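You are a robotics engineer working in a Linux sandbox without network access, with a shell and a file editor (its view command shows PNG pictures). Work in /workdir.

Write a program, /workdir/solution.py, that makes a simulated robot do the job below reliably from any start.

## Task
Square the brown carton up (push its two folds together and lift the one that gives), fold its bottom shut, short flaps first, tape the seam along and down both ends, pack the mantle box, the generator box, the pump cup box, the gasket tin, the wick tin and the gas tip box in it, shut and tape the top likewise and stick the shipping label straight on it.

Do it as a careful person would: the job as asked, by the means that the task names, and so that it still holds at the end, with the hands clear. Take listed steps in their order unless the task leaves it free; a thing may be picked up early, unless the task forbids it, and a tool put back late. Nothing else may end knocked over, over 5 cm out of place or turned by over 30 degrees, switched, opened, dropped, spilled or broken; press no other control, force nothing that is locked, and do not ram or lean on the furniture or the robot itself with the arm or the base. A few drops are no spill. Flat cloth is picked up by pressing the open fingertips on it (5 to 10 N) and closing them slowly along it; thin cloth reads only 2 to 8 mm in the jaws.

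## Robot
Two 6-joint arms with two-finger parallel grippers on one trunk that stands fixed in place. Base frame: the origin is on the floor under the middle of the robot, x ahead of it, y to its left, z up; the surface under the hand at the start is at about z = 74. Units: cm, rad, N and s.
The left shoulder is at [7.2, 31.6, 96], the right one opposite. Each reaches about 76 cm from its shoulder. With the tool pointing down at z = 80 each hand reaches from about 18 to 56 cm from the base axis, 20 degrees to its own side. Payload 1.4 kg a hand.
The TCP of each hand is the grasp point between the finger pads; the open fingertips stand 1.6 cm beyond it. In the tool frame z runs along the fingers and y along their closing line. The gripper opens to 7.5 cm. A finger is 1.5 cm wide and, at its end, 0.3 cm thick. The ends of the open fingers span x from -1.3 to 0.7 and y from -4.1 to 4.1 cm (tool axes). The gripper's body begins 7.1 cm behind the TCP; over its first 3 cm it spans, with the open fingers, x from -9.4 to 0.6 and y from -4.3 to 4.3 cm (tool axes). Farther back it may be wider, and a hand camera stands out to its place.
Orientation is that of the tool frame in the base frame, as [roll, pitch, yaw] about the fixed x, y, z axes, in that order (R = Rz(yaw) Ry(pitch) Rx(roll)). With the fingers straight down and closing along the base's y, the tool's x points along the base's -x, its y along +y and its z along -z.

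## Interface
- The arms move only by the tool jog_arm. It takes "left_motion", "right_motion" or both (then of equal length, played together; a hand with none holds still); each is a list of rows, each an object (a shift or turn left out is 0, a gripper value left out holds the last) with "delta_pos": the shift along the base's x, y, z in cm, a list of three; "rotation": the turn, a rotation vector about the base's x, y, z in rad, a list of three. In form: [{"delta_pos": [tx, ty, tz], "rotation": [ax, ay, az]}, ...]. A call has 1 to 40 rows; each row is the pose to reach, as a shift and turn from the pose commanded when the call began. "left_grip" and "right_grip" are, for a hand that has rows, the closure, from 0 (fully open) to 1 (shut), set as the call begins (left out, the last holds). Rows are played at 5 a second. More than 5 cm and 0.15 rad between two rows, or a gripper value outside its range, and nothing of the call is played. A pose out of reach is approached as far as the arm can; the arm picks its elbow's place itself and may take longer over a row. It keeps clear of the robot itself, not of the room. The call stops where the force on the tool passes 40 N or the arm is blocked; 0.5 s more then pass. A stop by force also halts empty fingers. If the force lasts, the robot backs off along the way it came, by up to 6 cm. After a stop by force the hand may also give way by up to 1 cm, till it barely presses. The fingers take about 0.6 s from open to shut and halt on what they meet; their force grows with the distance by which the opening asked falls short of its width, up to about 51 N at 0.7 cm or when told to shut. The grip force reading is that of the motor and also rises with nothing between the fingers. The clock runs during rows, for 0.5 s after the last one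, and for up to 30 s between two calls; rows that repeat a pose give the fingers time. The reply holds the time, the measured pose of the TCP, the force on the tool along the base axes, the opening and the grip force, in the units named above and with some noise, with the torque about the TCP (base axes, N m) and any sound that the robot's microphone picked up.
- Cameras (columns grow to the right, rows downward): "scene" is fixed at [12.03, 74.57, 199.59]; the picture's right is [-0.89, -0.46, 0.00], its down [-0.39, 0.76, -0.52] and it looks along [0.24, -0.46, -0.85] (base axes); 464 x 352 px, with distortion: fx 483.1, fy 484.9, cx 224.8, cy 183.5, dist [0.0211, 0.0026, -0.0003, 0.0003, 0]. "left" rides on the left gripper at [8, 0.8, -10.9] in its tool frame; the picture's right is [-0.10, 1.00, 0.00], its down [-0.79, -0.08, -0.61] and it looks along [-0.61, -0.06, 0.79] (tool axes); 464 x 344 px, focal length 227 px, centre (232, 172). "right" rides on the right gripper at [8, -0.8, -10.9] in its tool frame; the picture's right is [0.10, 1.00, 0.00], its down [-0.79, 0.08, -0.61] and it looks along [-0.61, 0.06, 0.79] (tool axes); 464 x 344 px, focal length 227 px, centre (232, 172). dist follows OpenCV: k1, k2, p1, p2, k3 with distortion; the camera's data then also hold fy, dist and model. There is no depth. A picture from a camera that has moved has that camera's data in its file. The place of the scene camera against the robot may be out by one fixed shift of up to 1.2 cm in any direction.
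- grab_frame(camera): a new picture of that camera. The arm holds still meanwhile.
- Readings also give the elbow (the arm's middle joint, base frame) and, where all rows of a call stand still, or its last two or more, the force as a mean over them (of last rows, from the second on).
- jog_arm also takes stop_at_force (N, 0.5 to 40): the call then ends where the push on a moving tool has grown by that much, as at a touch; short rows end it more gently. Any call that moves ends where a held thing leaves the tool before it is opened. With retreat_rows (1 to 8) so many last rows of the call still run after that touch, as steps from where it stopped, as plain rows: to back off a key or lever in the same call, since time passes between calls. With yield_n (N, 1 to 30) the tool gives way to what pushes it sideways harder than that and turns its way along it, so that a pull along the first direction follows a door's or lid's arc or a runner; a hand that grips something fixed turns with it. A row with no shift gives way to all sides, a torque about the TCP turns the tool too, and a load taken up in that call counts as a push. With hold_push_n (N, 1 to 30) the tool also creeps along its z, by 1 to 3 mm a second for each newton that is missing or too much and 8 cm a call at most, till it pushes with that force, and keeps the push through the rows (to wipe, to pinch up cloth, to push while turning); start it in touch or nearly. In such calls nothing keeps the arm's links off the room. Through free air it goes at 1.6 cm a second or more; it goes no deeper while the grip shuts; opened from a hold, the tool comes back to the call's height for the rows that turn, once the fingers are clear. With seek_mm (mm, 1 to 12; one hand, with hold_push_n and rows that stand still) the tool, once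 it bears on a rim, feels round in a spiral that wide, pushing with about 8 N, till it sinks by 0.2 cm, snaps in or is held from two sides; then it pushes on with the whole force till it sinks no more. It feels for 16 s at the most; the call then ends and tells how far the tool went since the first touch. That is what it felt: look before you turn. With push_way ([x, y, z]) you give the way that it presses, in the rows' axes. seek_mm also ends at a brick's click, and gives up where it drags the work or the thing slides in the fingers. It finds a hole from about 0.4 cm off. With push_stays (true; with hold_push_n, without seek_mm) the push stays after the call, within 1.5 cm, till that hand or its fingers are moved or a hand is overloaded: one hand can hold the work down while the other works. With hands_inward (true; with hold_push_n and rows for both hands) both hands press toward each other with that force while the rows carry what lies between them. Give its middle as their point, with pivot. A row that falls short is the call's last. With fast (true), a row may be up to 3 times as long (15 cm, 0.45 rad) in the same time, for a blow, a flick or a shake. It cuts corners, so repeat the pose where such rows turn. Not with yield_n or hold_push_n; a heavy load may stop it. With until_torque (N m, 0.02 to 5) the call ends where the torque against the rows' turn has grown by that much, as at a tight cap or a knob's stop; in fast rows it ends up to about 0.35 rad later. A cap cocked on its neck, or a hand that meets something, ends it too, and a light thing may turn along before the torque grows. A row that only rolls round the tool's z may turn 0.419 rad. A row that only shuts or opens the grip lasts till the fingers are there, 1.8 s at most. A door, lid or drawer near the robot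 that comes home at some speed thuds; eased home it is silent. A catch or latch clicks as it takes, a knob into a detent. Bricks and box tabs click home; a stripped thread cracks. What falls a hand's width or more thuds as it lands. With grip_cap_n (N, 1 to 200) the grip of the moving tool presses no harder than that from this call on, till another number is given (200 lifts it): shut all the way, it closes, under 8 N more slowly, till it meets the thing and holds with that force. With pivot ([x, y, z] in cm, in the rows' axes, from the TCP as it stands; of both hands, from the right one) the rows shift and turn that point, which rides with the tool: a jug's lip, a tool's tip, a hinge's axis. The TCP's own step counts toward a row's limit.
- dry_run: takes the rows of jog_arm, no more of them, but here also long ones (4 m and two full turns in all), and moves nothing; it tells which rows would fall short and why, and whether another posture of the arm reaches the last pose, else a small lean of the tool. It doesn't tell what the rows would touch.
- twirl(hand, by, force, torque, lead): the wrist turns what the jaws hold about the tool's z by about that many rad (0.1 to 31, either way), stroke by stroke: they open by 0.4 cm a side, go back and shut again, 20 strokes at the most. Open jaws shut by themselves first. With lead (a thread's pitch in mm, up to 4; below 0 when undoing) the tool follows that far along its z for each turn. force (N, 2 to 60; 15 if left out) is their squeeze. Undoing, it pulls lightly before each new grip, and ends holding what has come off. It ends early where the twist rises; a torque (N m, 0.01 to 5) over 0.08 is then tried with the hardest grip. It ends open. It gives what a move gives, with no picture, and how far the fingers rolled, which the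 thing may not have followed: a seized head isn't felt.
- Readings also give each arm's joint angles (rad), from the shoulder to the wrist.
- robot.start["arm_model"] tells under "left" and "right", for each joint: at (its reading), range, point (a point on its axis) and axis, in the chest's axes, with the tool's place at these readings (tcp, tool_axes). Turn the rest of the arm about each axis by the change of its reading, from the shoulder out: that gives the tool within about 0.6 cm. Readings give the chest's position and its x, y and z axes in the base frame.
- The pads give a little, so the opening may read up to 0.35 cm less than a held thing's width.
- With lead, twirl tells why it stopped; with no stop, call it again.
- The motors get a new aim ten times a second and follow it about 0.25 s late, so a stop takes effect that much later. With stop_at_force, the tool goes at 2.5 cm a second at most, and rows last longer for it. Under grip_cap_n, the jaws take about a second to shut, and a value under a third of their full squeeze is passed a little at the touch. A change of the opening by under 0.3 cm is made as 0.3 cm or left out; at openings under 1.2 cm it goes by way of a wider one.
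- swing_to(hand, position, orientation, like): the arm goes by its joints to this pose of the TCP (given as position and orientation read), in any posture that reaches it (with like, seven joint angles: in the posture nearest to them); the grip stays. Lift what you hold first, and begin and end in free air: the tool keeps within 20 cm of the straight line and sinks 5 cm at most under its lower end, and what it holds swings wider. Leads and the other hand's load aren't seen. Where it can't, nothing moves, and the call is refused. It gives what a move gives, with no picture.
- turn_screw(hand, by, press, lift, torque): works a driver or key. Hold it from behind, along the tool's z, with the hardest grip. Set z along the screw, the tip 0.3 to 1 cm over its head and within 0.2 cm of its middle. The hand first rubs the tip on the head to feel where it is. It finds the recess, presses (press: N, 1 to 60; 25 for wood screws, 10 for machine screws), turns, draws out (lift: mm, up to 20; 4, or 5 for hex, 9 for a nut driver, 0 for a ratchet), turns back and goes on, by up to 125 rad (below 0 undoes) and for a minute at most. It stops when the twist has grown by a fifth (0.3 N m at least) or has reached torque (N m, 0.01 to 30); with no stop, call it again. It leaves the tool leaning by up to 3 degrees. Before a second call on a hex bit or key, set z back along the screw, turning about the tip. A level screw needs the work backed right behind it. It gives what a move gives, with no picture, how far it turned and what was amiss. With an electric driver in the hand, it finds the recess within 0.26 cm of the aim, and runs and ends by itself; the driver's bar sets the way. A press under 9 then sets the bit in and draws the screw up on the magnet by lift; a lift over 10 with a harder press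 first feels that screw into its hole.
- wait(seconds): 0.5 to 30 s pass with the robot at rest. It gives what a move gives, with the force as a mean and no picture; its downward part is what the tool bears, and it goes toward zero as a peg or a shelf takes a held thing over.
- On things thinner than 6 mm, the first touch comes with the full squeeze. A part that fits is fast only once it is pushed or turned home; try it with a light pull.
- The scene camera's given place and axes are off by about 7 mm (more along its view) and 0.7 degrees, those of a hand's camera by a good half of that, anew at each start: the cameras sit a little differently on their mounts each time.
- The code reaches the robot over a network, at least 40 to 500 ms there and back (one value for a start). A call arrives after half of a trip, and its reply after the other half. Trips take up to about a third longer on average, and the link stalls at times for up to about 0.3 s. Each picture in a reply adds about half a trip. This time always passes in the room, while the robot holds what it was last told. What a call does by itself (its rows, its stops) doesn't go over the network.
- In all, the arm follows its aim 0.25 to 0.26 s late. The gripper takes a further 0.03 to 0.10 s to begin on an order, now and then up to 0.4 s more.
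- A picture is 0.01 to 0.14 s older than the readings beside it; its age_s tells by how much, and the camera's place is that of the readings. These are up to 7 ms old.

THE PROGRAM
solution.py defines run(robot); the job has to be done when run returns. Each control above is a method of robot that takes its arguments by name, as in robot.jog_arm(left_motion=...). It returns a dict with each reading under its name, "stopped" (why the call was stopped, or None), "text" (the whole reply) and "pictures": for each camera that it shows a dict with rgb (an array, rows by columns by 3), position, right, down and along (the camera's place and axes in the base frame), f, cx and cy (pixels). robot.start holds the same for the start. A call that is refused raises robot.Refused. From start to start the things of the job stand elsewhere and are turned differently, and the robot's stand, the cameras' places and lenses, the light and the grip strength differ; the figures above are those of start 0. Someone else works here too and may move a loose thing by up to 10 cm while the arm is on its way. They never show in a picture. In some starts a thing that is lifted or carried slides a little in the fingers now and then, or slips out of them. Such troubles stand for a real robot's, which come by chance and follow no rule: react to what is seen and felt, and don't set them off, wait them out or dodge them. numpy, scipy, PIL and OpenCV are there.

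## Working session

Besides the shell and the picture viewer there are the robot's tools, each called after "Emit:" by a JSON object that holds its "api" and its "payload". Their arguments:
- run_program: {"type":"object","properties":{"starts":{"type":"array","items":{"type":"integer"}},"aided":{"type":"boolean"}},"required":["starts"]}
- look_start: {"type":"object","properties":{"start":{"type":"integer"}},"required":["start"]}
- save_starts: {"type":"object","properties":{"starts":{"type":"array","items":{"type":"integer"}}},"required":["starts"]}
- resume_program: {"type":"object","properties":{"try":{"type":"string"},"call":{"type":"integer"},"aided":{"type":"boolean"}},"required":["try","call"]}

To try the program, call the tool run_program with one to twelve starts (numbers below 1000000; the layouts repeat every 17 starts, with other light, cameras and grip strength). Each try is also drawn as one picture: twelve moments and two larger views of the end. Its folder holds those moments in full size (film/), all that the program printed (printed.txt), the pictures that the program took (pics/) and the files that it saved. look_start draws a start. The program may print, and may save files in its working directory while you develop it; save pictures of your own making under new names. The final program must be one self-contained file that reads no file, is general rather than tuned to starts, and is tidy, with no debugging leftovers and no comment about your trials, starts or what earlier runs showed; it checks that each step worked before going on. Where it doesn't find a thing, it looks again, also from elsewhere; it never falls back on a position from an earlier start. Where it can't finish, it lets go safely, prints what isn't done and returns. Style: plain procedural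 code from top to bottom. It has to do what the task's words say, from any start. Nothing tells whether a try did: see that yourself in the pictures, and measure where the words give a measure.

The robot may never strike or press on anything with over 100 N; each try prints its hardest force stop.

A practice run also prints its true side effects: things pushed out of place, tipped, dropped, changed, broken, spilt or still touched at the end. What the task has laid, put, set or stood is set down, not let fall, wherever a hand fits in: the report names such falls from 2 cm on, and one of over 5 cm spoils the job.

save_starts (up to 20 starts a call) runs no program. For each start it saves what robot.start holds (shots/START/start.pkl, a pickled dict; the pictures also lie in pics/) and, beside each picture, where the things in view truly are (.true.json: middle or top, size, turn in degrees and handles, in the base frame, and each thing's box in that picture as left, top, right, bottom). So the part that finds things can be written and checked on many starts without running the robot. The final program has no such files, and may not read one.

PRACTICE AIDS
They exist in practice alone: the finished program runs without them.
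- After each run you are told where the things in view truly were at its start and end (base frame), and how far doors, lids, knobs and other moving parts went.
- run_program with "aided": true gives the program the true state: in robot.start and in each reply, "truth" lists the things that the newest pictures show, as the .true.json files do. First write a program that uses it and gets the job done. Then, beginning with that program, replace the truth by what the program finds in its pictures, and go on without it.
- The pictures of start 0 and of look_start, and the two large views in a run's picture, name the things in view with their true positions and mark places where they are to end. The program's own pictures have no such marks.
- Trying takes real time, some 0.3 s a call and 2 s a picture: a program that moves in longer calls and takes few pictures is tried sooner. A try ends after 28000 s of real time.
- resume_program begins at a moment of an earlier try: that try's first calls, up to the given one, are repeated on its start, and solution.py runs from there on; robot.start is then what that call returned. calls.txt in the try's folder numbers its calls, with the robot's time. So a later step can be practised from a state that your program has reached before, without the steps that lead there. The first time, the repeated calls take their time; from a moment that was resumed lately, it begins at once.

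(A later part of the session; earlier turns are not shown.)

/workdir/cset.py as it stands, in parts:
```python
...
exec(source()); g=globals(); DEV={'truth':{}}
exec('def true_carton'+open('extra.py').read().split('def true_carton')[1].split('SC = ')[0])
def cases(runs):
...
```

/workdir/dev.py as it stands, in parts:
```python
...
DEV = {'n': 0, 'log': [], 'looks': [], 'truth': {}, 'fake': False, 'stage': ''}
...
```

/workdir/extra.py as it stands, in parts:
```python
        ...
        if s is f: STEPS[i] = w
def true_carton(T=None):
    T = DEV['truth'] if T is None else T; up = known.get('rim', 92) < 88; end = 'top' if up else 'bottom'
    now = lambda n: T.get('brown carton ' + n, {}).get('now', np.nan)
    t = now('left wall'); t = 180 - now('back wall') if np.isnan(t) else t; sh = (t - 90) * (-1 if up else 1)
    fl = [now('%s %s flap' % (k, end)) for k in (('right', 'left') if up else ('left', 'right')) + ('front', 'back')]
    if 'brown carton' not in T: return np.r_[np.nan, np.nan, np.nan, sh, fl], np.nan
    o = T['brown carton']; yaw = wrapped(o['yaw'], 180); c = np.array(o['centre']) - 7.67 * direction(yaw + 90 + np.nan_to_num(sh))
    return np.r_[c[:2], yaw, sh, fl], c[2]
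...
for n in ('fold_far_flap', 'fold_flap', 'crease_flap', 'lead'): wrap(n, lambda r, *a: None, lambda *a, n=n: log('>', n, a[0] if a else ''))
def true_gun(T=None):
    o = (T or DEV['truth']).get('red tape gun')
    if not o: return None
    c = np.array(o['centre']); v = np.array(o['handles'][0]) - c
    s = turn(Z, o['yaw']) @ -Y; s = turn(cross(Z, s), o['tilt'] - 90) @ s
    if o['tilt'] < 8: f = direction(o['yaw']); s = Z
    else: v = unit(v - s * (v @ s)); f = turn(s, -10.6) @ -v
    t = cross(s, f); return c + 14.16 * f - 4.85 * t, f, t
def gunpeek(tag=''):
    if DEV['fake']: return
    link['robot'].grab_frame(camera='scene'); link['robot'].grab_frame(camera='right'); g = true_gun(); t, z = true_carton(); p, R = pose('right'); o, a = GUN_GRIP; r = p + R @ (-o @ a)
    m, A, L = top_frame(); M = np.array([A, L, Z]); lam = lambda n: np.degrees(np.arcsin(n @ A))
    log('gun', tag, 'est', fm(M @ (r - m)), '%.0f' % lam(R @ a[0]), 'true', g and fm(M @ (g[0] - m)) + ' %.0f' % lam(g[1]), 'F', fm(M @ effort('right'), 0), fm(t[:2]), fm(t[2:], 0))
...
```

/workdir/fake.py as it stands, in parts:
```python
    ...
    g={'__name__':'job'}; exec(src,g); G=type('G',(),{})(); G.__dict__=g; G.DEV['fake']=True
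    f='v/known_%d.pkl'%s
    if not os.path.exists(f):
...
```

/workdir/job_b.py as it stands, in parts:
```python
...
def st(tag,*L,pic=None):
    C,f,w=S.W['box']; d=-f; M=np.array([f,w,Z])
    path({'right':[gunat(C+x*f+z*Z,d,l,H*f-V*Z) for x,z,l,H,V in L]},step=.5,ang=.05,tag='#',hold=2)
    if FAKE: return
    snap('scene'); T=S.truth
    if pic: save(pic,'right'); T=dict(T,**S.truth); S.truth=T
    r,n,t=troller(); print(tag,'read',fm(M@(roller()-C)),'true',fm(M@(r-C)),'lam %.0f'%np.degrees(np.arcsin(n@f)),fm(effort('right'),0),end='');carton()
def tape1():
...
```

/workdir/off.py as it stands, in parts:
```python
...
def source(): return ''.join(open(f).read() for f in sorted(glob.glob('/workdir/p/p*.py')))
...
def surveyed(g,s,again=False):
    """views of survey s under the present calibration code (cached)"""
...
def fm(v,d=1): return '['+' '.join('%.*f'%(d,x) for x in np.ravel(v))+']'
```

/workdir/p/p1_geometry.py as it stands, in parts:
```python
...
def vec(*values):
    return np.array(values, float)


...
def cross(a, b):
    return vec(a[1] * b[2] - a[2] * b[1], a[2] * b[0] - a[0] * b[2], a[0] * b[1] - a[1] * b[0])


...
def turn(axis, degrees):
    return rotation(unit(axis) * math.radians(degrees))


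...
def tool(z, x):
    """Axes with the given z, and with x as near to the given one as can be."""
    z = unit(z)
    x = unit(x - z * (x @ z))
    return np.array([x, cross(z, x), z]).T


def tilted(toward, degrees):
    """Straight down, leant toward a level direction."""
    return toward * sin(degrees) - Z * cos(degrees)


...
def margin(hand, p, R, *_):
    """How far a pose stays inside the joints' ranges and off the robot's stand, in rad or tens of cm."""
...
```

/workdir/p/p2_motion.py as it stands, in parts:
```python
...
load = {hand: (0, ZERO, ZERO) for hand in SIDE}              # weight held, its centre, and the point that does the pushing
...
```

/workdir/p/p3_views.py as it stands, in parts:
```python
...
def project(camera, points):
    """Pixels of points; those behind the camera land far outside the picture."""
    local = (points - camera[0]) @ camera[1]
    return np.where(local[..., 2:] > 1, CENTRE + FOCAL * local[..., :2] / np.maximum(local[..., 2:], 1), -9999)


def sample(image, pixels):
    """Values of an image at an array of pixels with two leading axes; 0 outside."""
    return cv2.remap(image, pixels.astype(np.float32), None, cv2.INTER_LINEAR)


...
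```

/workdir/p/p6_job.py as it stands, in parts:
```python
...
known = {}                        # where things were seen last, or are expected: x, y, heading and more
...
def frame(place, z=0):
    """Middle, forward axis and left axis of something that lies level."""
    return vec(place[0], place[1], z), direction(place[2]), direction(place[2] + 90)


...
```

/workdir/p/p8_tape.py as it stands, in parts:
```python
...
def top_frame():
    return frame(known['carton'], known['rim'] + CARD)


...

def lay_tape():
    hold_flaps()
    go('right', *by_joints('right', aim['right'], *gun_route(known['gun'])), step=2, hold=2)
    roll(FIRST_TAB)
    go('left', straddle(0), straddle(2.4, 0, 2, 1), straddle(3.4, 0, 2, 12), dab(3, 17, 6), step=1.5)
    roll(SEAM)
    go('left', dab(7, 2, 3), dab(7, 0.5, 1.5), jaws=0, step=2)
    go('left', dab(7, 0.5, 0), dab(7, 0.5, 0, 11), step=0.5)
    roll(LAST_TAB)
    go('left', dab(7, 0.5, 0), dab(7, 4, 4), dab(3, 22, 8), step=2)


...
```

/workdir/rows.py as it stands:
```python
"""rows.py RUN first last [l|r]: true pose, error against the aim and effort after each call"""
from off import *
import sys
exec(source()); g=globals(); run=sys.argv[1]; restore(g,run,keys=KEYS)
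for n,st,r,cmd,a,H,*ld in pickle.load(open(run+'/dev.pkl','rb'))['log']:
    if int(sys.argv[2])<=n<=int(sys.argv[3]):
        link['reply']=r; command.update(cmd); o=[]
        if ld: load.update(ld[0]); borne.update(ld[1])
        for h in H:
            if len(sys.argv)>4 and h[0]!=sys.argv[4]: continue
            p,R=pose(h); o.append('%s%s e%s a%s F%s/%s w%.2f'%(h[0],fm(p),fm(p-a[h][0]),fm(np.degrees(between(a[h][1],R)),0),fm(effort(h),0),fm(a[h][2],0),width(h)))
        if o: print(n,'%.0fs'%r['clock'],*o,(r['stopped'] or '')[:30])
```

```bash
cd /workdir && ./lc.sh 124 fold_flaps
```

```text
== 1 FOLD_FLAPS >fold_far 78:(46.9 -1.0 5 -3)69 -1 -0 -4 >fold1 85:(46.1 -1.1 5 -2)69 53 -0 -4 >crease1 101:(44.6 -1.4 4 -3)69 113 -0 -4 >crease0 117:(46.1 -1.6 7 -3)94 87 -0 -4 >leadright:3 126:(42.0 -5.8 10 -3)93 87 -0 -4 >fold2 133:(42.8 -7.2 9 -3)93 90 47 -4 >fold3 140:(43.2 -6.2 9 0)93 87 47 47 TAKE_GUN gun at [67.6 -28.9 1.1] 0.62 [67.7 -29.0 78.1] gun up est [21.1 -26.4 -3.4] 82 true [21.5 -26.6 -3.4] 81 F [-1 0 1] [43.2 -6.2] [9 0 93 87 nan 47] LAY_TAPE gun held est [21.3 -26.4 -3.1] 82 true [21.6 -26.6 -3.3] 81 F [-1 0 1] [43.1 -7.0] [9 1 93 91 90 90] 
  gun [14.0 -5.5 9.0] est [14.1 0.4 -4.5] 10 true [13.9 0.4 -5.4] 9 F [1 1 -2] [43.1 -7.0] [9 1 93 91 90 90] 
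  gun [12.6 -5.5 9.0] est [13.3 0.2 -5.3] 10 true [13.1 0.6 -6.1] 11 F [-2 -1 -0] [43.1 -7.0] [9 1 93 91 90 90] 
  gun [12.6 -5.5 9.0] est [13.2 0.4 -4.6] 11 true [13.2 0.6 -5.5] 12 F [-6 -0 -0] [43.1 -7.0] [9 1 93 91 90 90] 
  gun [12.6 -3.5 11.0] est [13.1 0.4 -3.3] 13 true [13.1 0.7 -4.2] 13 F [-7 -1 -1] [43.1 -7.1] [9 1 93 91 90 90] 
  gun [12.6 -1.3 15.0] est [13.0 0.3 -1.1] 17 true [13.2 1.0 -1.9] 18 F [-6 -0 -0] [43.1 -7.1] [9 1 93 92 90 90] 
  gun [12.6 -0.3 15.0] est [13.0 0.3 -0.1] 16 true [13.0 0.9 -1.1] 17 F [-4 -0 -1] [43.1 -7.1] [9 1 93 92 90 90] 
  gun [11.8 1.3 15.0] est [11.5 0.4 1.9] 14 true [11.5 1.1 1.1] 15 F [-2 -0 -1] [43.1 -7.1] [9 1 93 92 90 90] 
  gun [8.5 1.5 15.0] est [8.3 0.4 2.1] 15 true [8.3 1.1 1.2] 15 F [0 1 -2] [43.1 -7.1] [9 1 93 92 90 90] 
  gun [8.5 1.2 15.0] est [8.2 0.7 2.3] 15 true [8.2 1.1 1.1] 15 F [1 -0 -10] [43.1 -7.1] [9 1 93 94 90 90] 
  gun [2.0 1.2 25.0] est [2.4 0.5 2.4] 27 true [2.7 1.1 1.1] 27 F [0 0 -10] [43.1 -7.2] [9 1 93 94 90 53] 
  gun [-5.5 1.2 38.0] est [-5.1 0.4 2.5] 40 true [-4.6 1.2 1.1] 41 F [0 1 -11] [43.1 -7.1] [9 1 93 94 90 53] 
  gun [-11.0 1.2 48.0] est [-10.0 -0.0 2.4] 52 true [-9.3 0.6 1.2] 52 F [-1 0 -8] [43.1 -7.1] [9 1 93 94 90 53] 
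  gun [-11.3 1.2 50.0] est [-10.7 0.5 2.2] 52 true [-10.3 1.4 1.1] 52 F [-1 -1 -1] [43.1 -7.1] [9 1 93 94 90 53] 
  gun [-13.4 0.0 52.0] est [-14.0 -0.1 -0.8] 49 true [-13.6 1.0 -1.9] 50 F [5 7 -5] [43.1 -7.1] [9 1 93 94 90 53] 
  gun [-14.0 -2.4 52.0] est [-14.5 -0.1 -2.8] 50 true [-14.2 1.0 -3.9] 49 F [8 12 -9] [43.1 -7.1] [9 1 93 94 90 53] 
  gun [-12.6 -2.7 52.0] est [-12.9 -0.1 -3.1] 49 true [-12.5 1.0 -4.2] 50 F [4 7 -5] [43.1 -7.1] [9 1 93 94 90 53] 
  gun [-12.6 -2.7 52.0] est [-11.7 -0.3 -2.6] 51 true [-11.2 0.9 -3.6] 52 F [5 2 -1] [44.0 -6.9] [10 2 93 93 90 53] 
  gun [-12.6 -5.5 52.0] est [-11.7 -0.1 -4.9] 53 true [-11.2 0.8 -5.9] 54 F [11 10 -7] [44.0 -6.9] [10 2 93 93 90 53] 
  gun [-12.6 -5.5 28.0] est [-11.4 0.4 -4.3] 32 true [-11.0 1.3 -5.7] 33 F [6 1 -2] [44.4 -6.5] [9 2 93 93 90 53] 
  gun [-12.6 -5.5 28.0] est [-12.3 0.3 -4.7] 29 true [-12.2 1.3 -6.1] 29 F [1 1 -2] [44.4 -6.5] [9 2 93 93 90 53] 
  gun [-17.0 -5.9 22.0] est [-17.1 0.1 -5.5] 22 true [-17.1 0.9 -7.1] 22 F [1 1 -2] [44.4 -6.5] [9 2 93 93 90 53] PUT_GUN DONE
== 4 FOLD_FLAPS >fold_far 86:(42.3 -6.0 5 -2)69 -0 0 -4 >fold1 93:(41.6 -6.1 4 -2)68 53 0 -5 >crease1 109:(40.3 -6.0 4 -3)68 111 0 -5 >crease0 125:(42.0 -6.6 9 -3)93 89 -0 -5 >fold2 132:(43.0 -8.0 10 -3)91 90 48 -5 >fold3 136:! stopped in row 6 (right hand): the force on the tool passed its limit at 40 N (the readings are from after the 140:(43.7 -6.2 11 1)91 89 47 45 TAKE_GUN gun at [56.5 -30.4 0.4] 0.69 [56.3 -30.8 78.1] gun up est [6.7 -26.5 -3.3] 78 true [7.4 -26.8 -2.6] 77 F [-1 1 0] [43.7 -6.2] [11 1 nan 89 nan 45] LAY_TAPE gun held est [6.8 -26.6 -3.2] 78 true [7.5 -26.8 -2.5] 77 F [-1 1 0] [43.7 -6.8] [11 2 91 90 90 90] 
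  gun [14.0 -5.5 9.0] est [13.7 0.4 -5.0] 9 true [12.8 -0.5 -5.8] 9 F [1 -0 -1] [43.7 -6.8] [11 2 91 90 90 90] 
  gun [12.6 -5.5 9.0] est [13.1 0.2 -5.6] 11 true [12.6 -0.5 -6.3] 11 F [0 -0 -0] [43.7 -6.8] [11 2 91 90 90 90] 
  gun [12.6 -5.5 9.0] est [12.9 0.4 -5.2] 11 true [12.6 -0.5 -6.0] 12 F [-5 -1 2] [43.7 -6.8] [11 2 91 90 90 90] 169:!  heard: rip 
  gun [12.6 -3.5 11.0] est [12.7 0.3 -3.0] 12 true [12.5 -0.5 -3.8] 13 F [-4 -1 1] [43.7 -6.8] [11 2 91 90 90 90] 
  gun [12.6 -1.3 15.0] est [12.7 0.2 -1.9] 16 true [12.3 -0.4 -2.6] 16 F [-5 -0 1] [43.7 -6.8] [11 2 91 90 90 90] 175:!  heard: rip 
  gun [12.6 -0.3 15.0] est [12.7 0.4 -1.0] 16 true [12.5 -0.4 -1.8] 17 F [-2 -1 -0] [43.7 -6.8] [11 2 91 90 90 90] 
  gun [11.8 1.3 15.0] est [12.1 0.4 1.3] 16 true [11.7 -0.5 0.5] 17 F [-1 -1 -1] [43.7 -6.8] [11 2 91 90 90 90] 
  gun [8.5 1.5 15.0] est [8.1 0.5 2.3] 15 true [7.7 0.1 1.5] 16 F [2 0 -1] [43.7 -6.9] [11 2 91 90 90 90] 184:!  heard: rip 
  gun [8.5 1.2 15.0] est [8.0 0.8 2.4] 15 true [7.9 0.1 1.1] 16 F [1 0 -10] [43.7 -6.8] [11 2 91 90 90 90] 188:!  heard: rip, rip, rip 
  gun [2.0 1.2 25.0] est [2.8 0.6 2.3] 28 true [2.9 0.0 1.2] 29 F [-1 -0 -10] [43.5 -6.8] [11 nan 91 90 90 90] 191:!  heard: rip, rip, rip, rip 
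  gun [-5.5 1.2 38.0] est [-4.7 0.6 2.4] 42 true [-4.3 0.0 1.1] 42 F [-2 -1 -9] [43.5 -6.8] [11 nan 91 90 90 90] 196:!  heard: rip, rip 
  gun [-11.0 1.2 48.0] est [-9.9 0.2 2.3] 52 true [-9.4 -0.3 1.3] 53 F [-1 -0 -7] [43.7 -6.8] [11 2 91 90 90 90] 
  gun [-11.3 1.2 50.0] est [-10.6 0.1 2.1] 53 true [-10.1 -0.2 1.2] 53 F [4 3 -3] [43.7 -6.8] [11 2 91 90 90 90] 202:!  heard: rip 
  gun [-13.4 0.0 52.0] est [-13.9 0.8 0.2] 52 true [-13.4 0.5 -0.8] 52 F [4 2 -3] [43.7 -6.8] [11 2 91 90 90 90] 
  gun [-14.0 -2.4 52.0] est [-14.5 0.2 -3.0] 51 true [-14.0 0.0 -4.1] 51 F [8 10 -9] [43.7 -6.8] [11 2 91 90 90 90] 
  gun [-12.6 -2.7 52.0] est [-13.4 0.3 -3.6] 49 true [-12.9 -0.1 -4.6] 49 F [9 10 -10] [43.7 -6.8] [11 2 91 90 90 90] 211:!  heard: rip 
  gun [-12.6 -2.7 52.0] est [-12.7 -0.0 -3.4] 50 true [-12.2 -0.5 -4.4] 51 F [11 7 -7] [44.5 -6.7] [13 2 91 90 90 90] 
  gun [-12.6 -5.5 52.0] est [-12.2 -0.2 -5.7] 53 true [-11.8 -0.5 -6.8] 53 F [13 10 -9] [44.9 -6.6] [14 2 91 90 90 90] 217:!  heard: snap 
  gun [-12.6 -5.5 28.0] est [-11.6 0.7 -4.4] 31 true [-11.6 0.4 -5.7] 31 F [7 3 -6] [45.6 -6.2] [13 2 91 90 90 90] 
  gun [-12.6 -5.5 28.0] est [-12.6 0.8 -4.9] 28 true [-12.7 0.4 -6.3] 27 F [2 1 -4] [45.6 -6.2] [13 2 91 90 90 90] 
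  gun [-17.0 -5.9 22.0] est [-17.5 0.6 -5.7] 22 true [-17.6 0.3 -7.1] 21 F [2 2 -4] [45.6 -6.2] [13 2 91 90 90 90] PUT_GUN DONE
== 12 FOLD_FLAPS >fold_far 86:(43.7 -4.0 5 -3)69 -1 0 -4 >fold1 93:(43.1 -4.1 5 -3)69 53 0 -4 >crease1 109:(41.6 -4.1 5 -3)68 110 -0 -4 >crease0 125:(42.9 -4.7 9 -3)94 89 -0 -4 >leadright:3 134:(41.2 -2.4 12 -3)94 89 -0 -4 >fold2 141:(42.4 -3.7 12 -3)94 90 47 -4 >fold3 148:[41.5 -2.2] [10 -5 91 106 46 46] 0.27 true [42.6 -1.9] [11 0 94 89 47 47] z86.6 TAKE_GUN gun at [63.5 -24.6 4.5] 0.59 [63.6 -25.0 78.1] gun up est [17.9 -25.9 -3.1] 85 true [18.1 -26.1 -2.9] 84 F [-1 0 1] [42.6 -1.9] [11 0 nan 89 nan 47] LAY_TAPE gun held est [17.9 -25.9 -2.9] 85 true [18.2 -26.1 -2.8] 84 F [-0 0 0] [42.4 -2.4] [10 1 93 92 90 90] 
  gun [14.0 -5.5 9.0] est [14.3 0.1 -4.4] 10 true [13.7 0.4 -4.7] 11 F [0 1 -1] [42.4 -2.4] [10 1 93 92 90 90] 
  gun [12.6 -5.5 9.0] est [14.0 0.1 -5.5] 13 true [13.5 0.6 -5.6] 14 F [-1 -1 -0] [42.4 -2.4] [10 1 93 92 90 90] 174:!  heard: rip 
  gun [12.6 -5.5 9.0] est [13.7 0.2 -4.9] 13 true [13.4 0.5 -5.1] 13 F [-7 -0 -0] [42.4 -2.4] [10 1 93 92 90 90] 177:!  heard: rip 
  gun [12.6 -3.5 11.0] est [13.7 0.1 -3.7] 14 true [13.6 0.6 -3.9] 15 F [-7 -1 -1] [42.4 -2.4] [10 1 93 92 90 90] 180:!  heard: rip 
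  gun [12.6 -1.3 15.0] est [13.7 0.1 -1.3] 18 true [13.6 0.8 -1.4] 19 F [-6 -0 -1] [42.4 -2.4] [10 1 93 92 90 90] 
  gun [12.6 -0.3 15.0] est [13.8 0.1 -0.3] 18 true [13.5 0.7 -0.6] 19 F [-4 -0 -2] [42.4 -2.4] [10 1 93 92 90 90] 186:!  heard: rip 
  gun [11.8 1.3 15.0] est [10.5 0.3 1.5] 12 true [10.1 0.4 1.1] 13 F [-0 1 -2] [42.4 -2.4] [10 1 93 92 90 90] 
  gun [8.5 1.5 15.0] est [7.9 0.4 1.7] 13 true [7.7 0.9 1.3] 14 F [0 0 -2] [42.4 -2.4] [10 1 93 92 90 90] 192:!  heard: rip 
  gun [8.5 1.2 15.0] est [7.8 0.5 1.7] 13 true [7.5 0.7 1.1] 14 F [1 -0 -10] [42.4 -2.4] [10 1 93 92 90 90] 196:!  heard: rip, rip 
  gun [2.0 1.2 25.0] est [2.1 0.3 1.9] 26 true [2.0 0.8 1.1] 26 F [-1 0 -10] [42.4 -2.4] [10 1 93 92 90 90] 199:!  heard: rip, rip, rip, rip 
  gun [-5.5 1.2 38.0] est [-5.3 0.3 2.0] 39 true [-5.3 0.8 1.1] 40 F [-1 -0 -9] [42.4 -2.4] [10 1 93 92 90 90] 204:!  heard: rip, rip 
  gun [-11.0 1.2 48.0] est [-14.7 -1.3 -3.4] 35 true [-14.5 -1.0 -4.3] 37 F [2 2 -4] [42.5 -2.5] [10 1 93 92 90 90] 
  gun [-11.3 1.2 50.0] est [-11.9 -0.1 0.7] 48 true [-11.9 0.8 -0.2] 48 F [1 1 -0] [42.5 -2.5] [10 1 93 92 90 90] 
  gun [-13.4 0.0 52.0] est [-13.7 0.1 0.1] 50 true [-13.5 0.9 -0.7] 51 F [1 2 -2] [42.5 -2.5] [10 1 93 92 90 90] 
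  gun [-14.0 -2.4 52.0] est [-14.5 0.2 -2.5] 49 true [-14.3 0.8 -3.4] 50 F [3 3 -2] [42.5 -2.5] [10 1 93 92 90 90] 
  gun [-12.6 -2.7 52.0] est [-12.9 -0.1 -3.2] 49 true [-12.9 0.8 -4.0] 50 F [1 1 -1] [42.5 -2.5] [10 1 93 92 90 90] 219:!  heard: rip 
  gun [-12.6 -2.7 52.0] est [-11.5 -0.4 -2.3] 52 true [-11.3 0.2 -3.2] 53 F [7 4 -3] [43.0 -2.6] [12 1 93 92 90 90] 222:!  heard: rip 
  gun [-12.6 -5.5 52.0] est [-11.4 -0.3 -4.8] 53 true [-11.2 0.2 -5.7] 54 F [7 3 -3] [43.1 -2.6] [12 1 93 92 90 90] 225:!  heard: snap 
  gun [-12.6 -5.5 28.0] est [-10.9 0.1 -4.8] 32 true [-10.8 0.4 -5.7] 33 F [5 1 -3] [43.6 -2.5] [12 1 93 92 90 90] 
  gun [-12.6 -5.5 28.0] est [-12.4 -0.1 -5.6] 27 true [-12.4 0.5 -6.6] 28 F [1 1 -1] [43.6 -2.5] [12 1 93 92 90 90] 
  gun [-17.0 -5.9 22.0] est [-16.7 0.2 -5.5] 23 true [-16.9 0.8 -6.6] 23 F [-0 2 -2] [43.6 -2.5] [12 1 93 92 90 90] PUT_GUN DONE
```

```bash
cd /workdir && for s in 1 4 12; do grep "carton \[" runs/124_start$s/log.txt | tail -1; done; cat > pic.py <<'P'
"""pic.py RUN out cols scale n1 n2 ... : montage of recorded looks"""
import sys,pickle,cv2,numpy as np
L={l['n']:l for l in pickle.load(open('runs/'+sys.argv[1]+'/dev.pkl','rb'))['looks']}
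if len(sys.argv)==2: print(*['%d%s'%(n,l['hand'][0]) for n,l in L.items() if n>60]); sys.exit()
ims=[]
for n in sys.argv[5:]:
    im=cv2.imdecode(L[int(n)]['png'],1)[:344,:,::-1].copy(); sc=float(sys.argv[4]); im=cv2.resize(im,None,fx=sc,fy=sc,interpolation=cv2.INTER_CUBIC if sc>1 else cv2.INTER_AREA)
    cv2.putText(im,n,(3,14),0,.5,(0,255,255),1); ims.append(im)
c=int(sys.argv[3]); ims+=[ims[0]*0]*(-len(ims)%c)
cv2.imwrite(sys.argv[2],np.vstack([np.hstack(ims[i:i+c]) for i in range(0,len(ims),c)]))
P
python3 pic.py 124_start1 | cut -c200-700
```

```text
140 carton [42.5 -6.2] [9 0 89 106 46 47] 0.34 true [43.2 -6.2] [9 0 93 87 47 47] z86.6
140 carton [44.0 -6.0] [13 -1 91 107 45 44] 0.28 true [43.7 -6.2] [11 1 91 89 47 45] z86.6
148 carton [41.5 -2.2] [10 -5 91 106 46 46] 0.27 true [42.6 -1.9] [11 0 94 89 47 47] z86.6
6r 189s 190r 192s 193r 197s 198r 200s 201r 203s 204r 206s 207r 209s 210r 212s 213r 215s 216r 218s 219r 221s 222r 224s 225r
```

```bash
cd /workdir && python3 pic.py 124_start1; python3 pic.py 124_start12 | cut -c100-; python3 pic.py 124_start1 v/m.png 3 1 151 165 168 190 225 189
```

```text
61l 62r 70l 71r 77l 78r 84l 85r 100l 101r 116l 117r 125l 126r 132l 133r 139l 140r 142r 144r 149s 150r 156s 157r 161s 162r 164s 165r 167s 168r 170s 171r 173s 174r 176s 177r 179s 180r 182s 183r 185s 186r 189s 190r 192s 193r 197s 198r 200s 201r 203s 204r 206s 207r 209s 210r 212s 213r 215s 216r 218s 219r 221s 222r 224s 225r
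8r 164s 165r 169s 170r 172s 173r 175s 176r 178s 179r 181s 182r 184s 185r 187s 188r 190s 191r 193s 194r 197s 198r 200s 201r 205s 206r 208s 209r 211s 212r 214s 215r 217s 218r 220s 221r 223s 224r 226s 227r 229s 230r 232s 233rTraceback (most recent call last):
  File "/workdir/pic.py", line 7, in <module>
    im=cv2.imdecode(L[int(n)]['png'],1)[:344,:,::-1].copy(); sc=float(sys.argv[4]); im=cv2.resize(im,None,fx=sc,fy=sc,interpolation=cv2.INTER_CUBIC if sc>1 else cv2.INTER_AREA)
                    ~^^^^^^^^
KeyError: 151
```

```bash
cd /workdir && python3 pic.py 124_start1 v/m.png 3 1 150 162 168 190 225 144; python3 pic.py 124_start12 v/m2.png 3 1 158 170 233; python3 -c "
import cv2,numpy as np
cv2.imwrite('v/m.png',np.vstack([cv2.imread('v/m.png'),cv2.imread('v/m2.png')]))"
```

```text
(no output)
```

View /workdir/v/m.png

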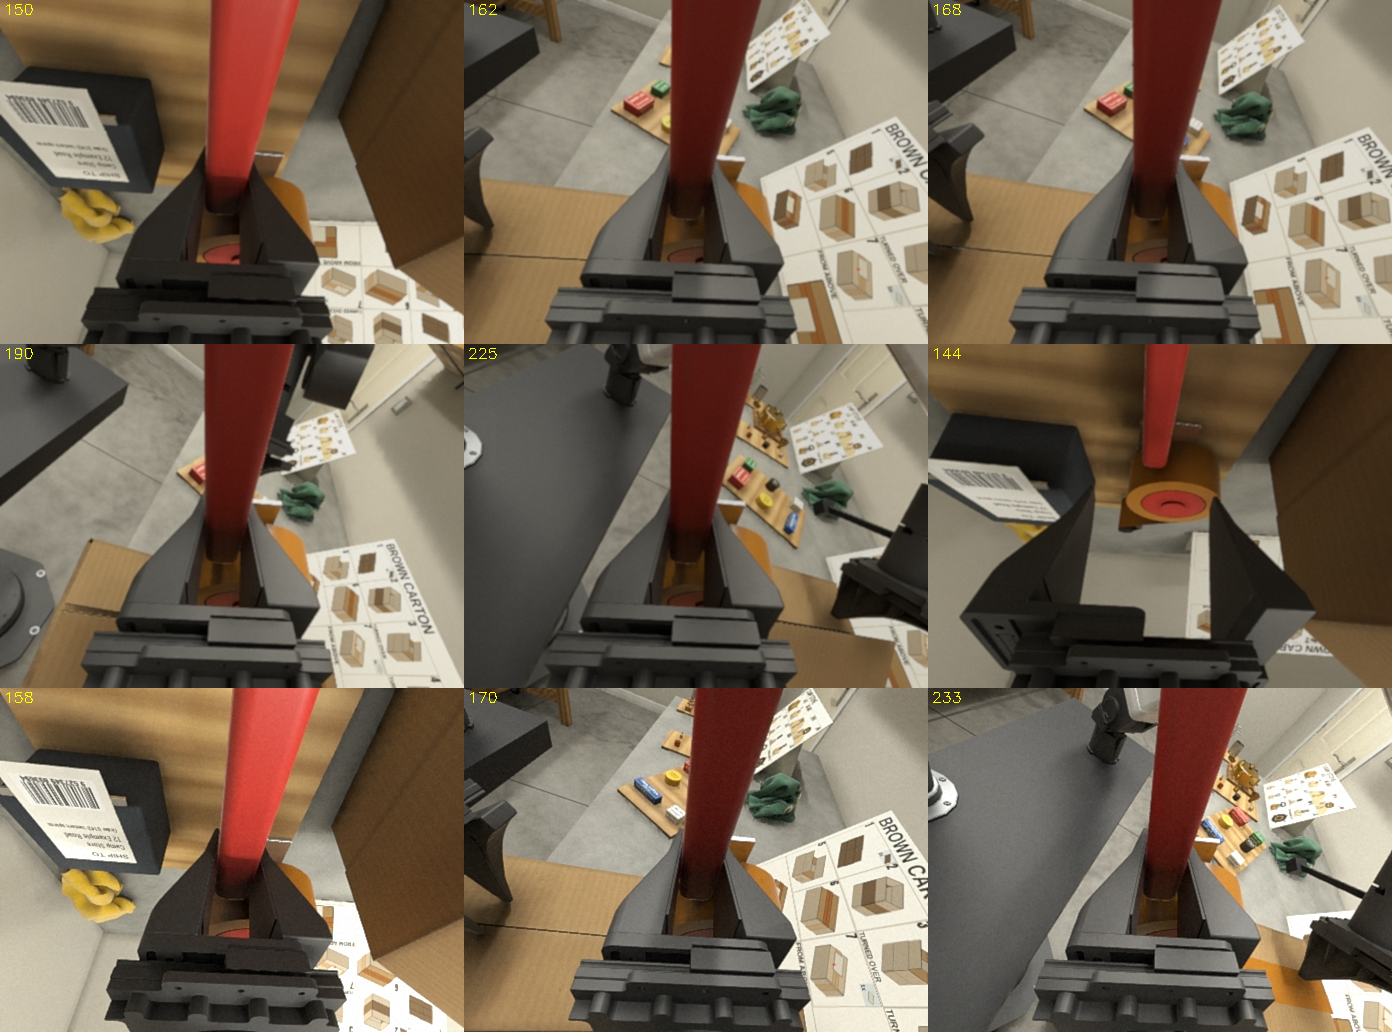

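```bash
cd /workdir && cat > t.py <<'P'
from off import *
import sys
exec(source()); DEV={}; src=open('extra.py').read(); exec(src[src.index('def true_carton'):src.index('SC = ')]); exec(src[src.index('def true_gun'):src.index('def gunpeek')])
for run in sys.argv[3:]:
    L=pickle.load(open('runs/%s/dev.pkl'%run,'rb'))['looks']; L=[l for l in L if l['stage'].startswith('lay_tape')]; print(run); known['rim']=91.65; k=0
    for a,b in zip(L,L[1:]):
        if a['hand']=='scene':
            k+=1
            if not int(sys.argv[1])<=k<=int(sys.argv[2]): continue
            T=dict(a['truth'],**b['truth']); c,z=true_carton(T); r,f,t=true_gun(T); s=cross(f,t); m,A,Lf=frame(c,92); M=np.array([A,Lf,Z])
            print(' ',b['n'],fm(M@(r-m)),'lam %.0f'%np.degrees(np.arcsin(f@A)),'skew %.1f'%np.degrees(np.arcsin(s@A)),'cant %.1f'%np.degrees(np.arcsin(s[2])),'shear',c[3])
P
python3 t.py 3 6 124_start1 124_start4 124_start12
```

```text
124_start1
  165 [12.6 1.4 -6.1] lam 11 skew 9.0 cant -2.0 shear 0.9000000000000057
  168 [12.7 1.4 -5.5] lam 12 skew 10.0 cant -2.0 shear 0.9000000000000057
  171 [12.6 1.6 -4.2] lam 13 skew 9.0 cant -2.0 shear 0.9000000000000057
  174 [12.7 1.8 -1.9] lam 18 skew 7.0 cant -2.0 shear 0.9000000000000057
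124_start4
  165 [13.0 0.5 -6.3] lam 11 skew -2.0 cant -1.0 shear 1.9000000000000057
  168 [13.0 0.5 -6.0] lam 12 skew -1.0 cant -1.0 shear 1.9000000000000057
  171 [12.9 0.5 -3.8] lam 13 skew -1.0 cant -1.0 shear 1.9000000000000057
  174 [12.6 0.6 -2.6] lam 16 skew -1.0 cant -1.0 shear 1.9000000000000057
124_start12
  173 [12.7 0.9 -5.6] lam 14 skew 7.0 cant -2.0 shear 1.0999999999999943
  176 [12.6 0.8 -5.1] lam 13 skew 9.0 cant -2.0 shear 1.0999999999999943
  179 [12.8 0.9 -3.9] lam 15 skew 7.0 cant -2.0 shear 1.0999999999999943
  182 [12.8 1.1 -1.4] lam 19 skew 7.0 cant -2.0 shear 1.0999999999999943
```

```bash
cd /workdir && cat > t.py <<'P'
from off import *
exec(source()); g=globals()
ims=[]
for s,idx in ((12,None),):
    V,T=surveyed(g,s); k=pickle.load(open('v/known_%d.pkl'%s,'rb'))['gun']; m,A,L=frame(k,0)
    V=sorted(V,key=lambda v:np.linalg.norm((v['camera'][0]-m+8*A)[:2])/(v['camera'][0][2]-78)+9*(sample(v['free'],project(v['camera'],(m+78*Z-8*A)[None,None]))[0,0]==0))[:2]
    for v in V:
      for z in (80.7,75.6):
        u,w=np.meshgrid(np.arange(-20,5,.04),np.arange(13,-4,-.04)); P=m+u[...,None]*A+w[...,None]*L+z*Z
        im=sample(v['rgb'],project(v['camera'],P))[...,::-1].copy()
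        for a in range(-20,5,5): cv2.line(im,(int((a+20)/.04),0),(int((a+20)/.04),424),(255,255,0),1)
        for a in (0,5,10): cv2.line(im,(0,int((13-a)/.04)),(625,int((13-a)/.04)),(255,255,0),1)
        cv2.putText(im,'z%.1f cam%s'%(z,fm((v['camera'][0]-m)@np.array([A,L,Z]).T,0)),(3,14),0,.5,(0,255,255),1); ims.append(im)
cv2.imwrite('v/m.png',np.vstack([np.hstack(ims[:2]),np.hstack(ims[2:])]))
P
python3 t.py
```

```text
(no output)
```

View /workdir/v/m.png

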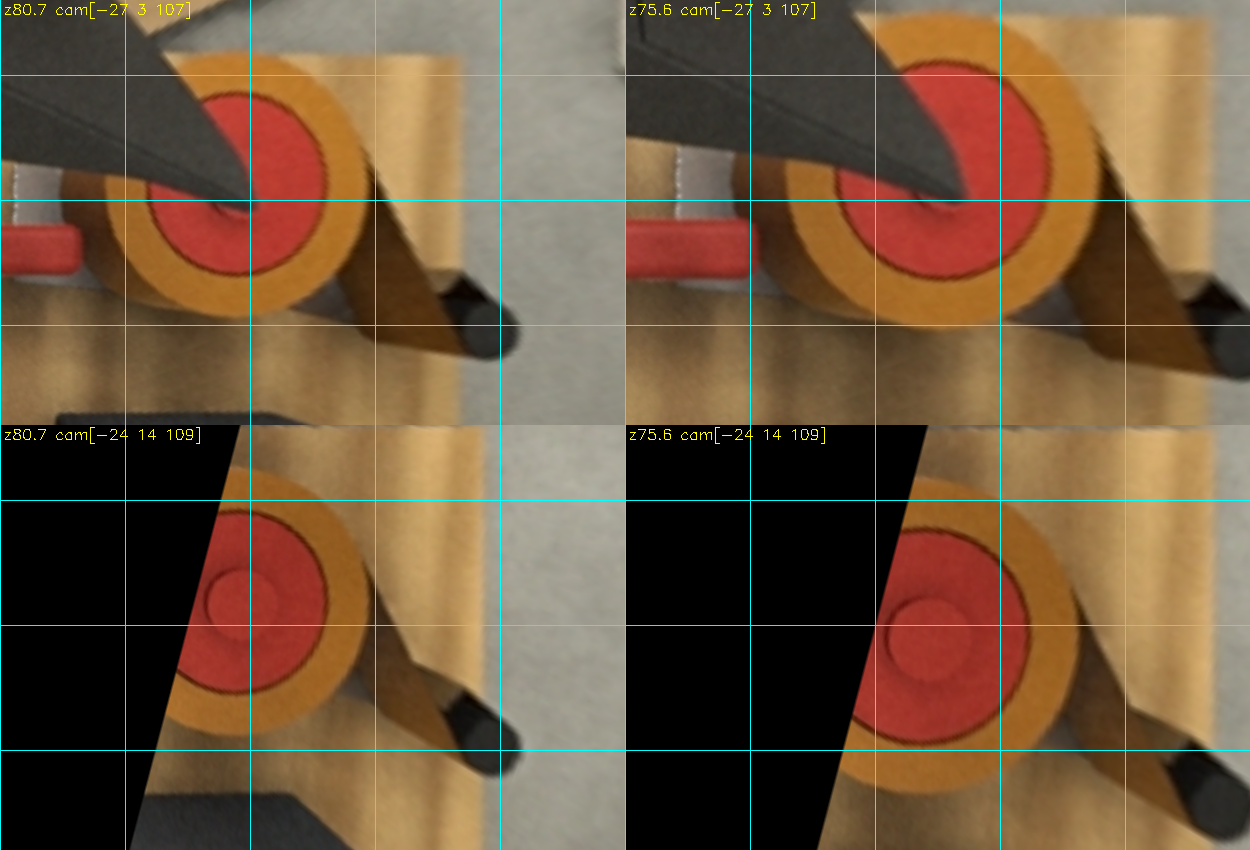

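```bash
cd /workdir && cat > t.py <<'P'
from off import *
import sys
g={'__name__':'j'}; exec(source(),g); globals().update(g)
rim=(91.65,84.3)[int(sys.argv[1])]; known['rim']=rim
def m(G,along,up,tilt,sk):
    middle,ahead,left=top_frame(); roller,nose=middle+along*ahead+up*Z,tilted(ahead,tilt); A=np.array([nose,cross(nose,left),-left]).T
    return max(margin('right',roller+(ax:=turn(Z,a)@A)@G[0],ax@G[1]) for a in sk)
for sg in (15,22,30):
  G=vec(-19.2,3.08,-.4),tool(tilted(X,sg),-X)
  print('rim',rim,'sigma',sg)
  for y in (-9,-6,-3,0):
    o=[]
    for x in (38,40,42,44,46):
        ok=[]
        for yaw in range(-3,31,2):
            known['carton']=vec(x,y,yaw,0,90,90,90,90)
            if all(m(G,*p)>.03 for p in ((13,-5.3,5,(1,-3,-7)),(12.55,-1.3,15,(4,0,-4,-8)),(12,1.3,15,(8,4,0,-4,-8)),(-12.55,-5.3,50,(10,5,0)),(-14,-2.4,50,(10,5,0)))): ok.append(yaw)
        o.append('%3d..%-3d'%(ok[0],ok[-1]) if ok else '   --   ')
    print('%3d'%y,*o)
P
(python3 t.py 0 > v/a.txt &  python3 t.py 1 > v/b.txt; wait); paste v/a.txt v/b.txt
```

```text
rim 91.65 sigma 15	rim 84.3 sigma 15
 -9   3..11    1..11    1..11   -1..9     1..5  	 -9   5..21    5..19    3..15    3..11    1..9  
 -6   7..17    5..17    3..13    1..5      --   	 -6  11..23    9..19    7..17    5..13    5..9  
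 -3  11..21    7..17    5..15     --       --   	 -3  13..25   13..21   11..17    9..9      --   
  0  13..21    9..19     --       --       --   	  0  17..25   15..21   13..13     --       --   
rim 91.65 sigma 22	rim 84.3 sigma 22
 -9   1..11    1..13   -1..9    -3..5    -3..1  	 -9   7..21    7..19    5..15    5..11    3..7  
 -6   7..17    5..15    3..11   -1..7      --   	 -6  11..23   11..19    9..15    7..11    5..7  
 -3   9..19    7..15    3..11   -1..-1     --   	 -3  15..23   13..19   11..15   11..11     --   
  0  11..19    7..15     --       --       --   	  0  19..23   17..19   15..15     --       --   
rim 91.65 sigma 30	rim 84.3 sigma 30
 -9  -1..11   -3..11   -3..7    -3..3    -1..-1 	 -9   9..23    9..19    7..13    5..9     5..5  
 -6   3..17    1..13   -3..7    -3..3      --   	 -6  13..23   13..19   11..13    9..9      --   
 -3   5..17    3..13   -1..7      --       --   	 -3  17..23   15..19   13..13     --       --   
  0   7..17    7..7      --       --       --   	  0  19..23   17..17     --       --       --   
```

```bash
cd /workdir && python3 - <<'P'
import pickle,numpy as np
np.set_printoptions(precision=2,suppress=True,linewidth=170)
for s,ns in ((4,(135,136)),(1,(135,136,128,129)),(12,(143,))):
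  for n,st,r,cmd,a,H,*ld in pickle.load(open('runs/124_start%d/dev.pkl'%s,'rb'))['log']:
    if n in ns: print(s,n,np.delete(r['right_joint angles'],2),r['right_contact_force'],np.delete(r['left_joint angles'],2),r['left_contact_force'],r['stopped'])
P
python3 rows.py runs/124_start4 134 137
```

```text
4 135 [ 0.3   0.23  2.7  -1.04  0.94 -1.9 ] [-3.8, -2.5, 17.8] [ 0.42  0.34  1.98  0.16  0.79 -0.72] [2.2, -1.2, -0.9] None
4 136 [ 0.32  0.41  2.73 -1.51  0.95 -1.93] [0.7, 0.1, 2.9] [ 0.41  0.34  1.98  0.16  0.79 -0.72] [-0.2, -0.8, -0.1] stopped in row 6 (right hand): the force on the tool passed its limit at 40 N (the readings are from after the stop); the commanded pose is now the measured one
1 128 [ 0.03  0.59  1.53  1.25  0.61 -1.85] [-3.9, 0.4, -0.5] [ 0.35  0.13  2.51 -0.76  0.65 -0.97] [0.4, -1.0, 3.4] None
1 129 [ 0.04  0.58  1.54  1.22  0.61 -1.84] [-4.4, 1.6, -0.6] [ 0.71  0.39  1.7   0.56  1.26 -1.68] [-3.7, 3.5, 7.6] None
1 135 [-0.13  0.13  2.32 -0.01  0.2  -1.68] [-4.6, 2.6, 1.4] [ 0.41  0.32  2.    0.2   0.83 -0.69] [-4.4, 1.4, 0.9] None
1 136 [ 0.39  0.13  2.02  0.55  1.08 -2.03] [-4.9, -2.7, 10.4] [ 0.43  0.33  1.99  0.18  0.84 -0.68] [2.6, -2.0, -0.4] None
12 143 [-0.    0.16  2.39 -0.41  0.29 -1.31] [0.8, -0.6, 3.9] [ 0.32  0.17  2.18  0.1   0.77 -0.73] [-3.9, 1.4, 0.8] None
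134 324s l[41.2 4.0 90.2] e[0.1 0.1 -0.3] a[0 0 0] F[0 -1 0]/[0 0 0] w5.99 r[44.5 -20.1 96.4] e[0.1 0.0 -0.3] a[-1 0 -0] F[-2 -1 1]/[0 0 0] w0.00 
135 333s l[41.1 3.2 90.3] e[-0.1 -0.2 -0.2] a[0 0 0] F[-0 0 1]/[0 0 0] w5.99 r[43.0 -11.2 95.3] e[0.6 0.6 3.7] a[3 7 2] F[2 1 -9]/[0 0 -6] w0.00 
136 334s l[41.1 3.5 90.2] e[-0.1 0.1 -0.3] a[0 1 0] F[-0 0 0]/[0 0 0] w5.99 r[42.6 -10.8 98.5] e[0.2 1.1 6.9] a[6 -9 3] F[1 -2 -9]/[0 0 -6] w0.00 stopped in row 6 (right hand):
137 341s l[40.6 8.2 101.4] e[-0.0 0.0 -0.0] a[-0 -1 -0] F[-1 1 0]/[0 0 0] w5.99 r[43.6 -18.2 101.2] e[0.0 -0.3 -1.6] a[-1 3 -1] F[-1 -0 3]/[0 0 0] w0.00 
```

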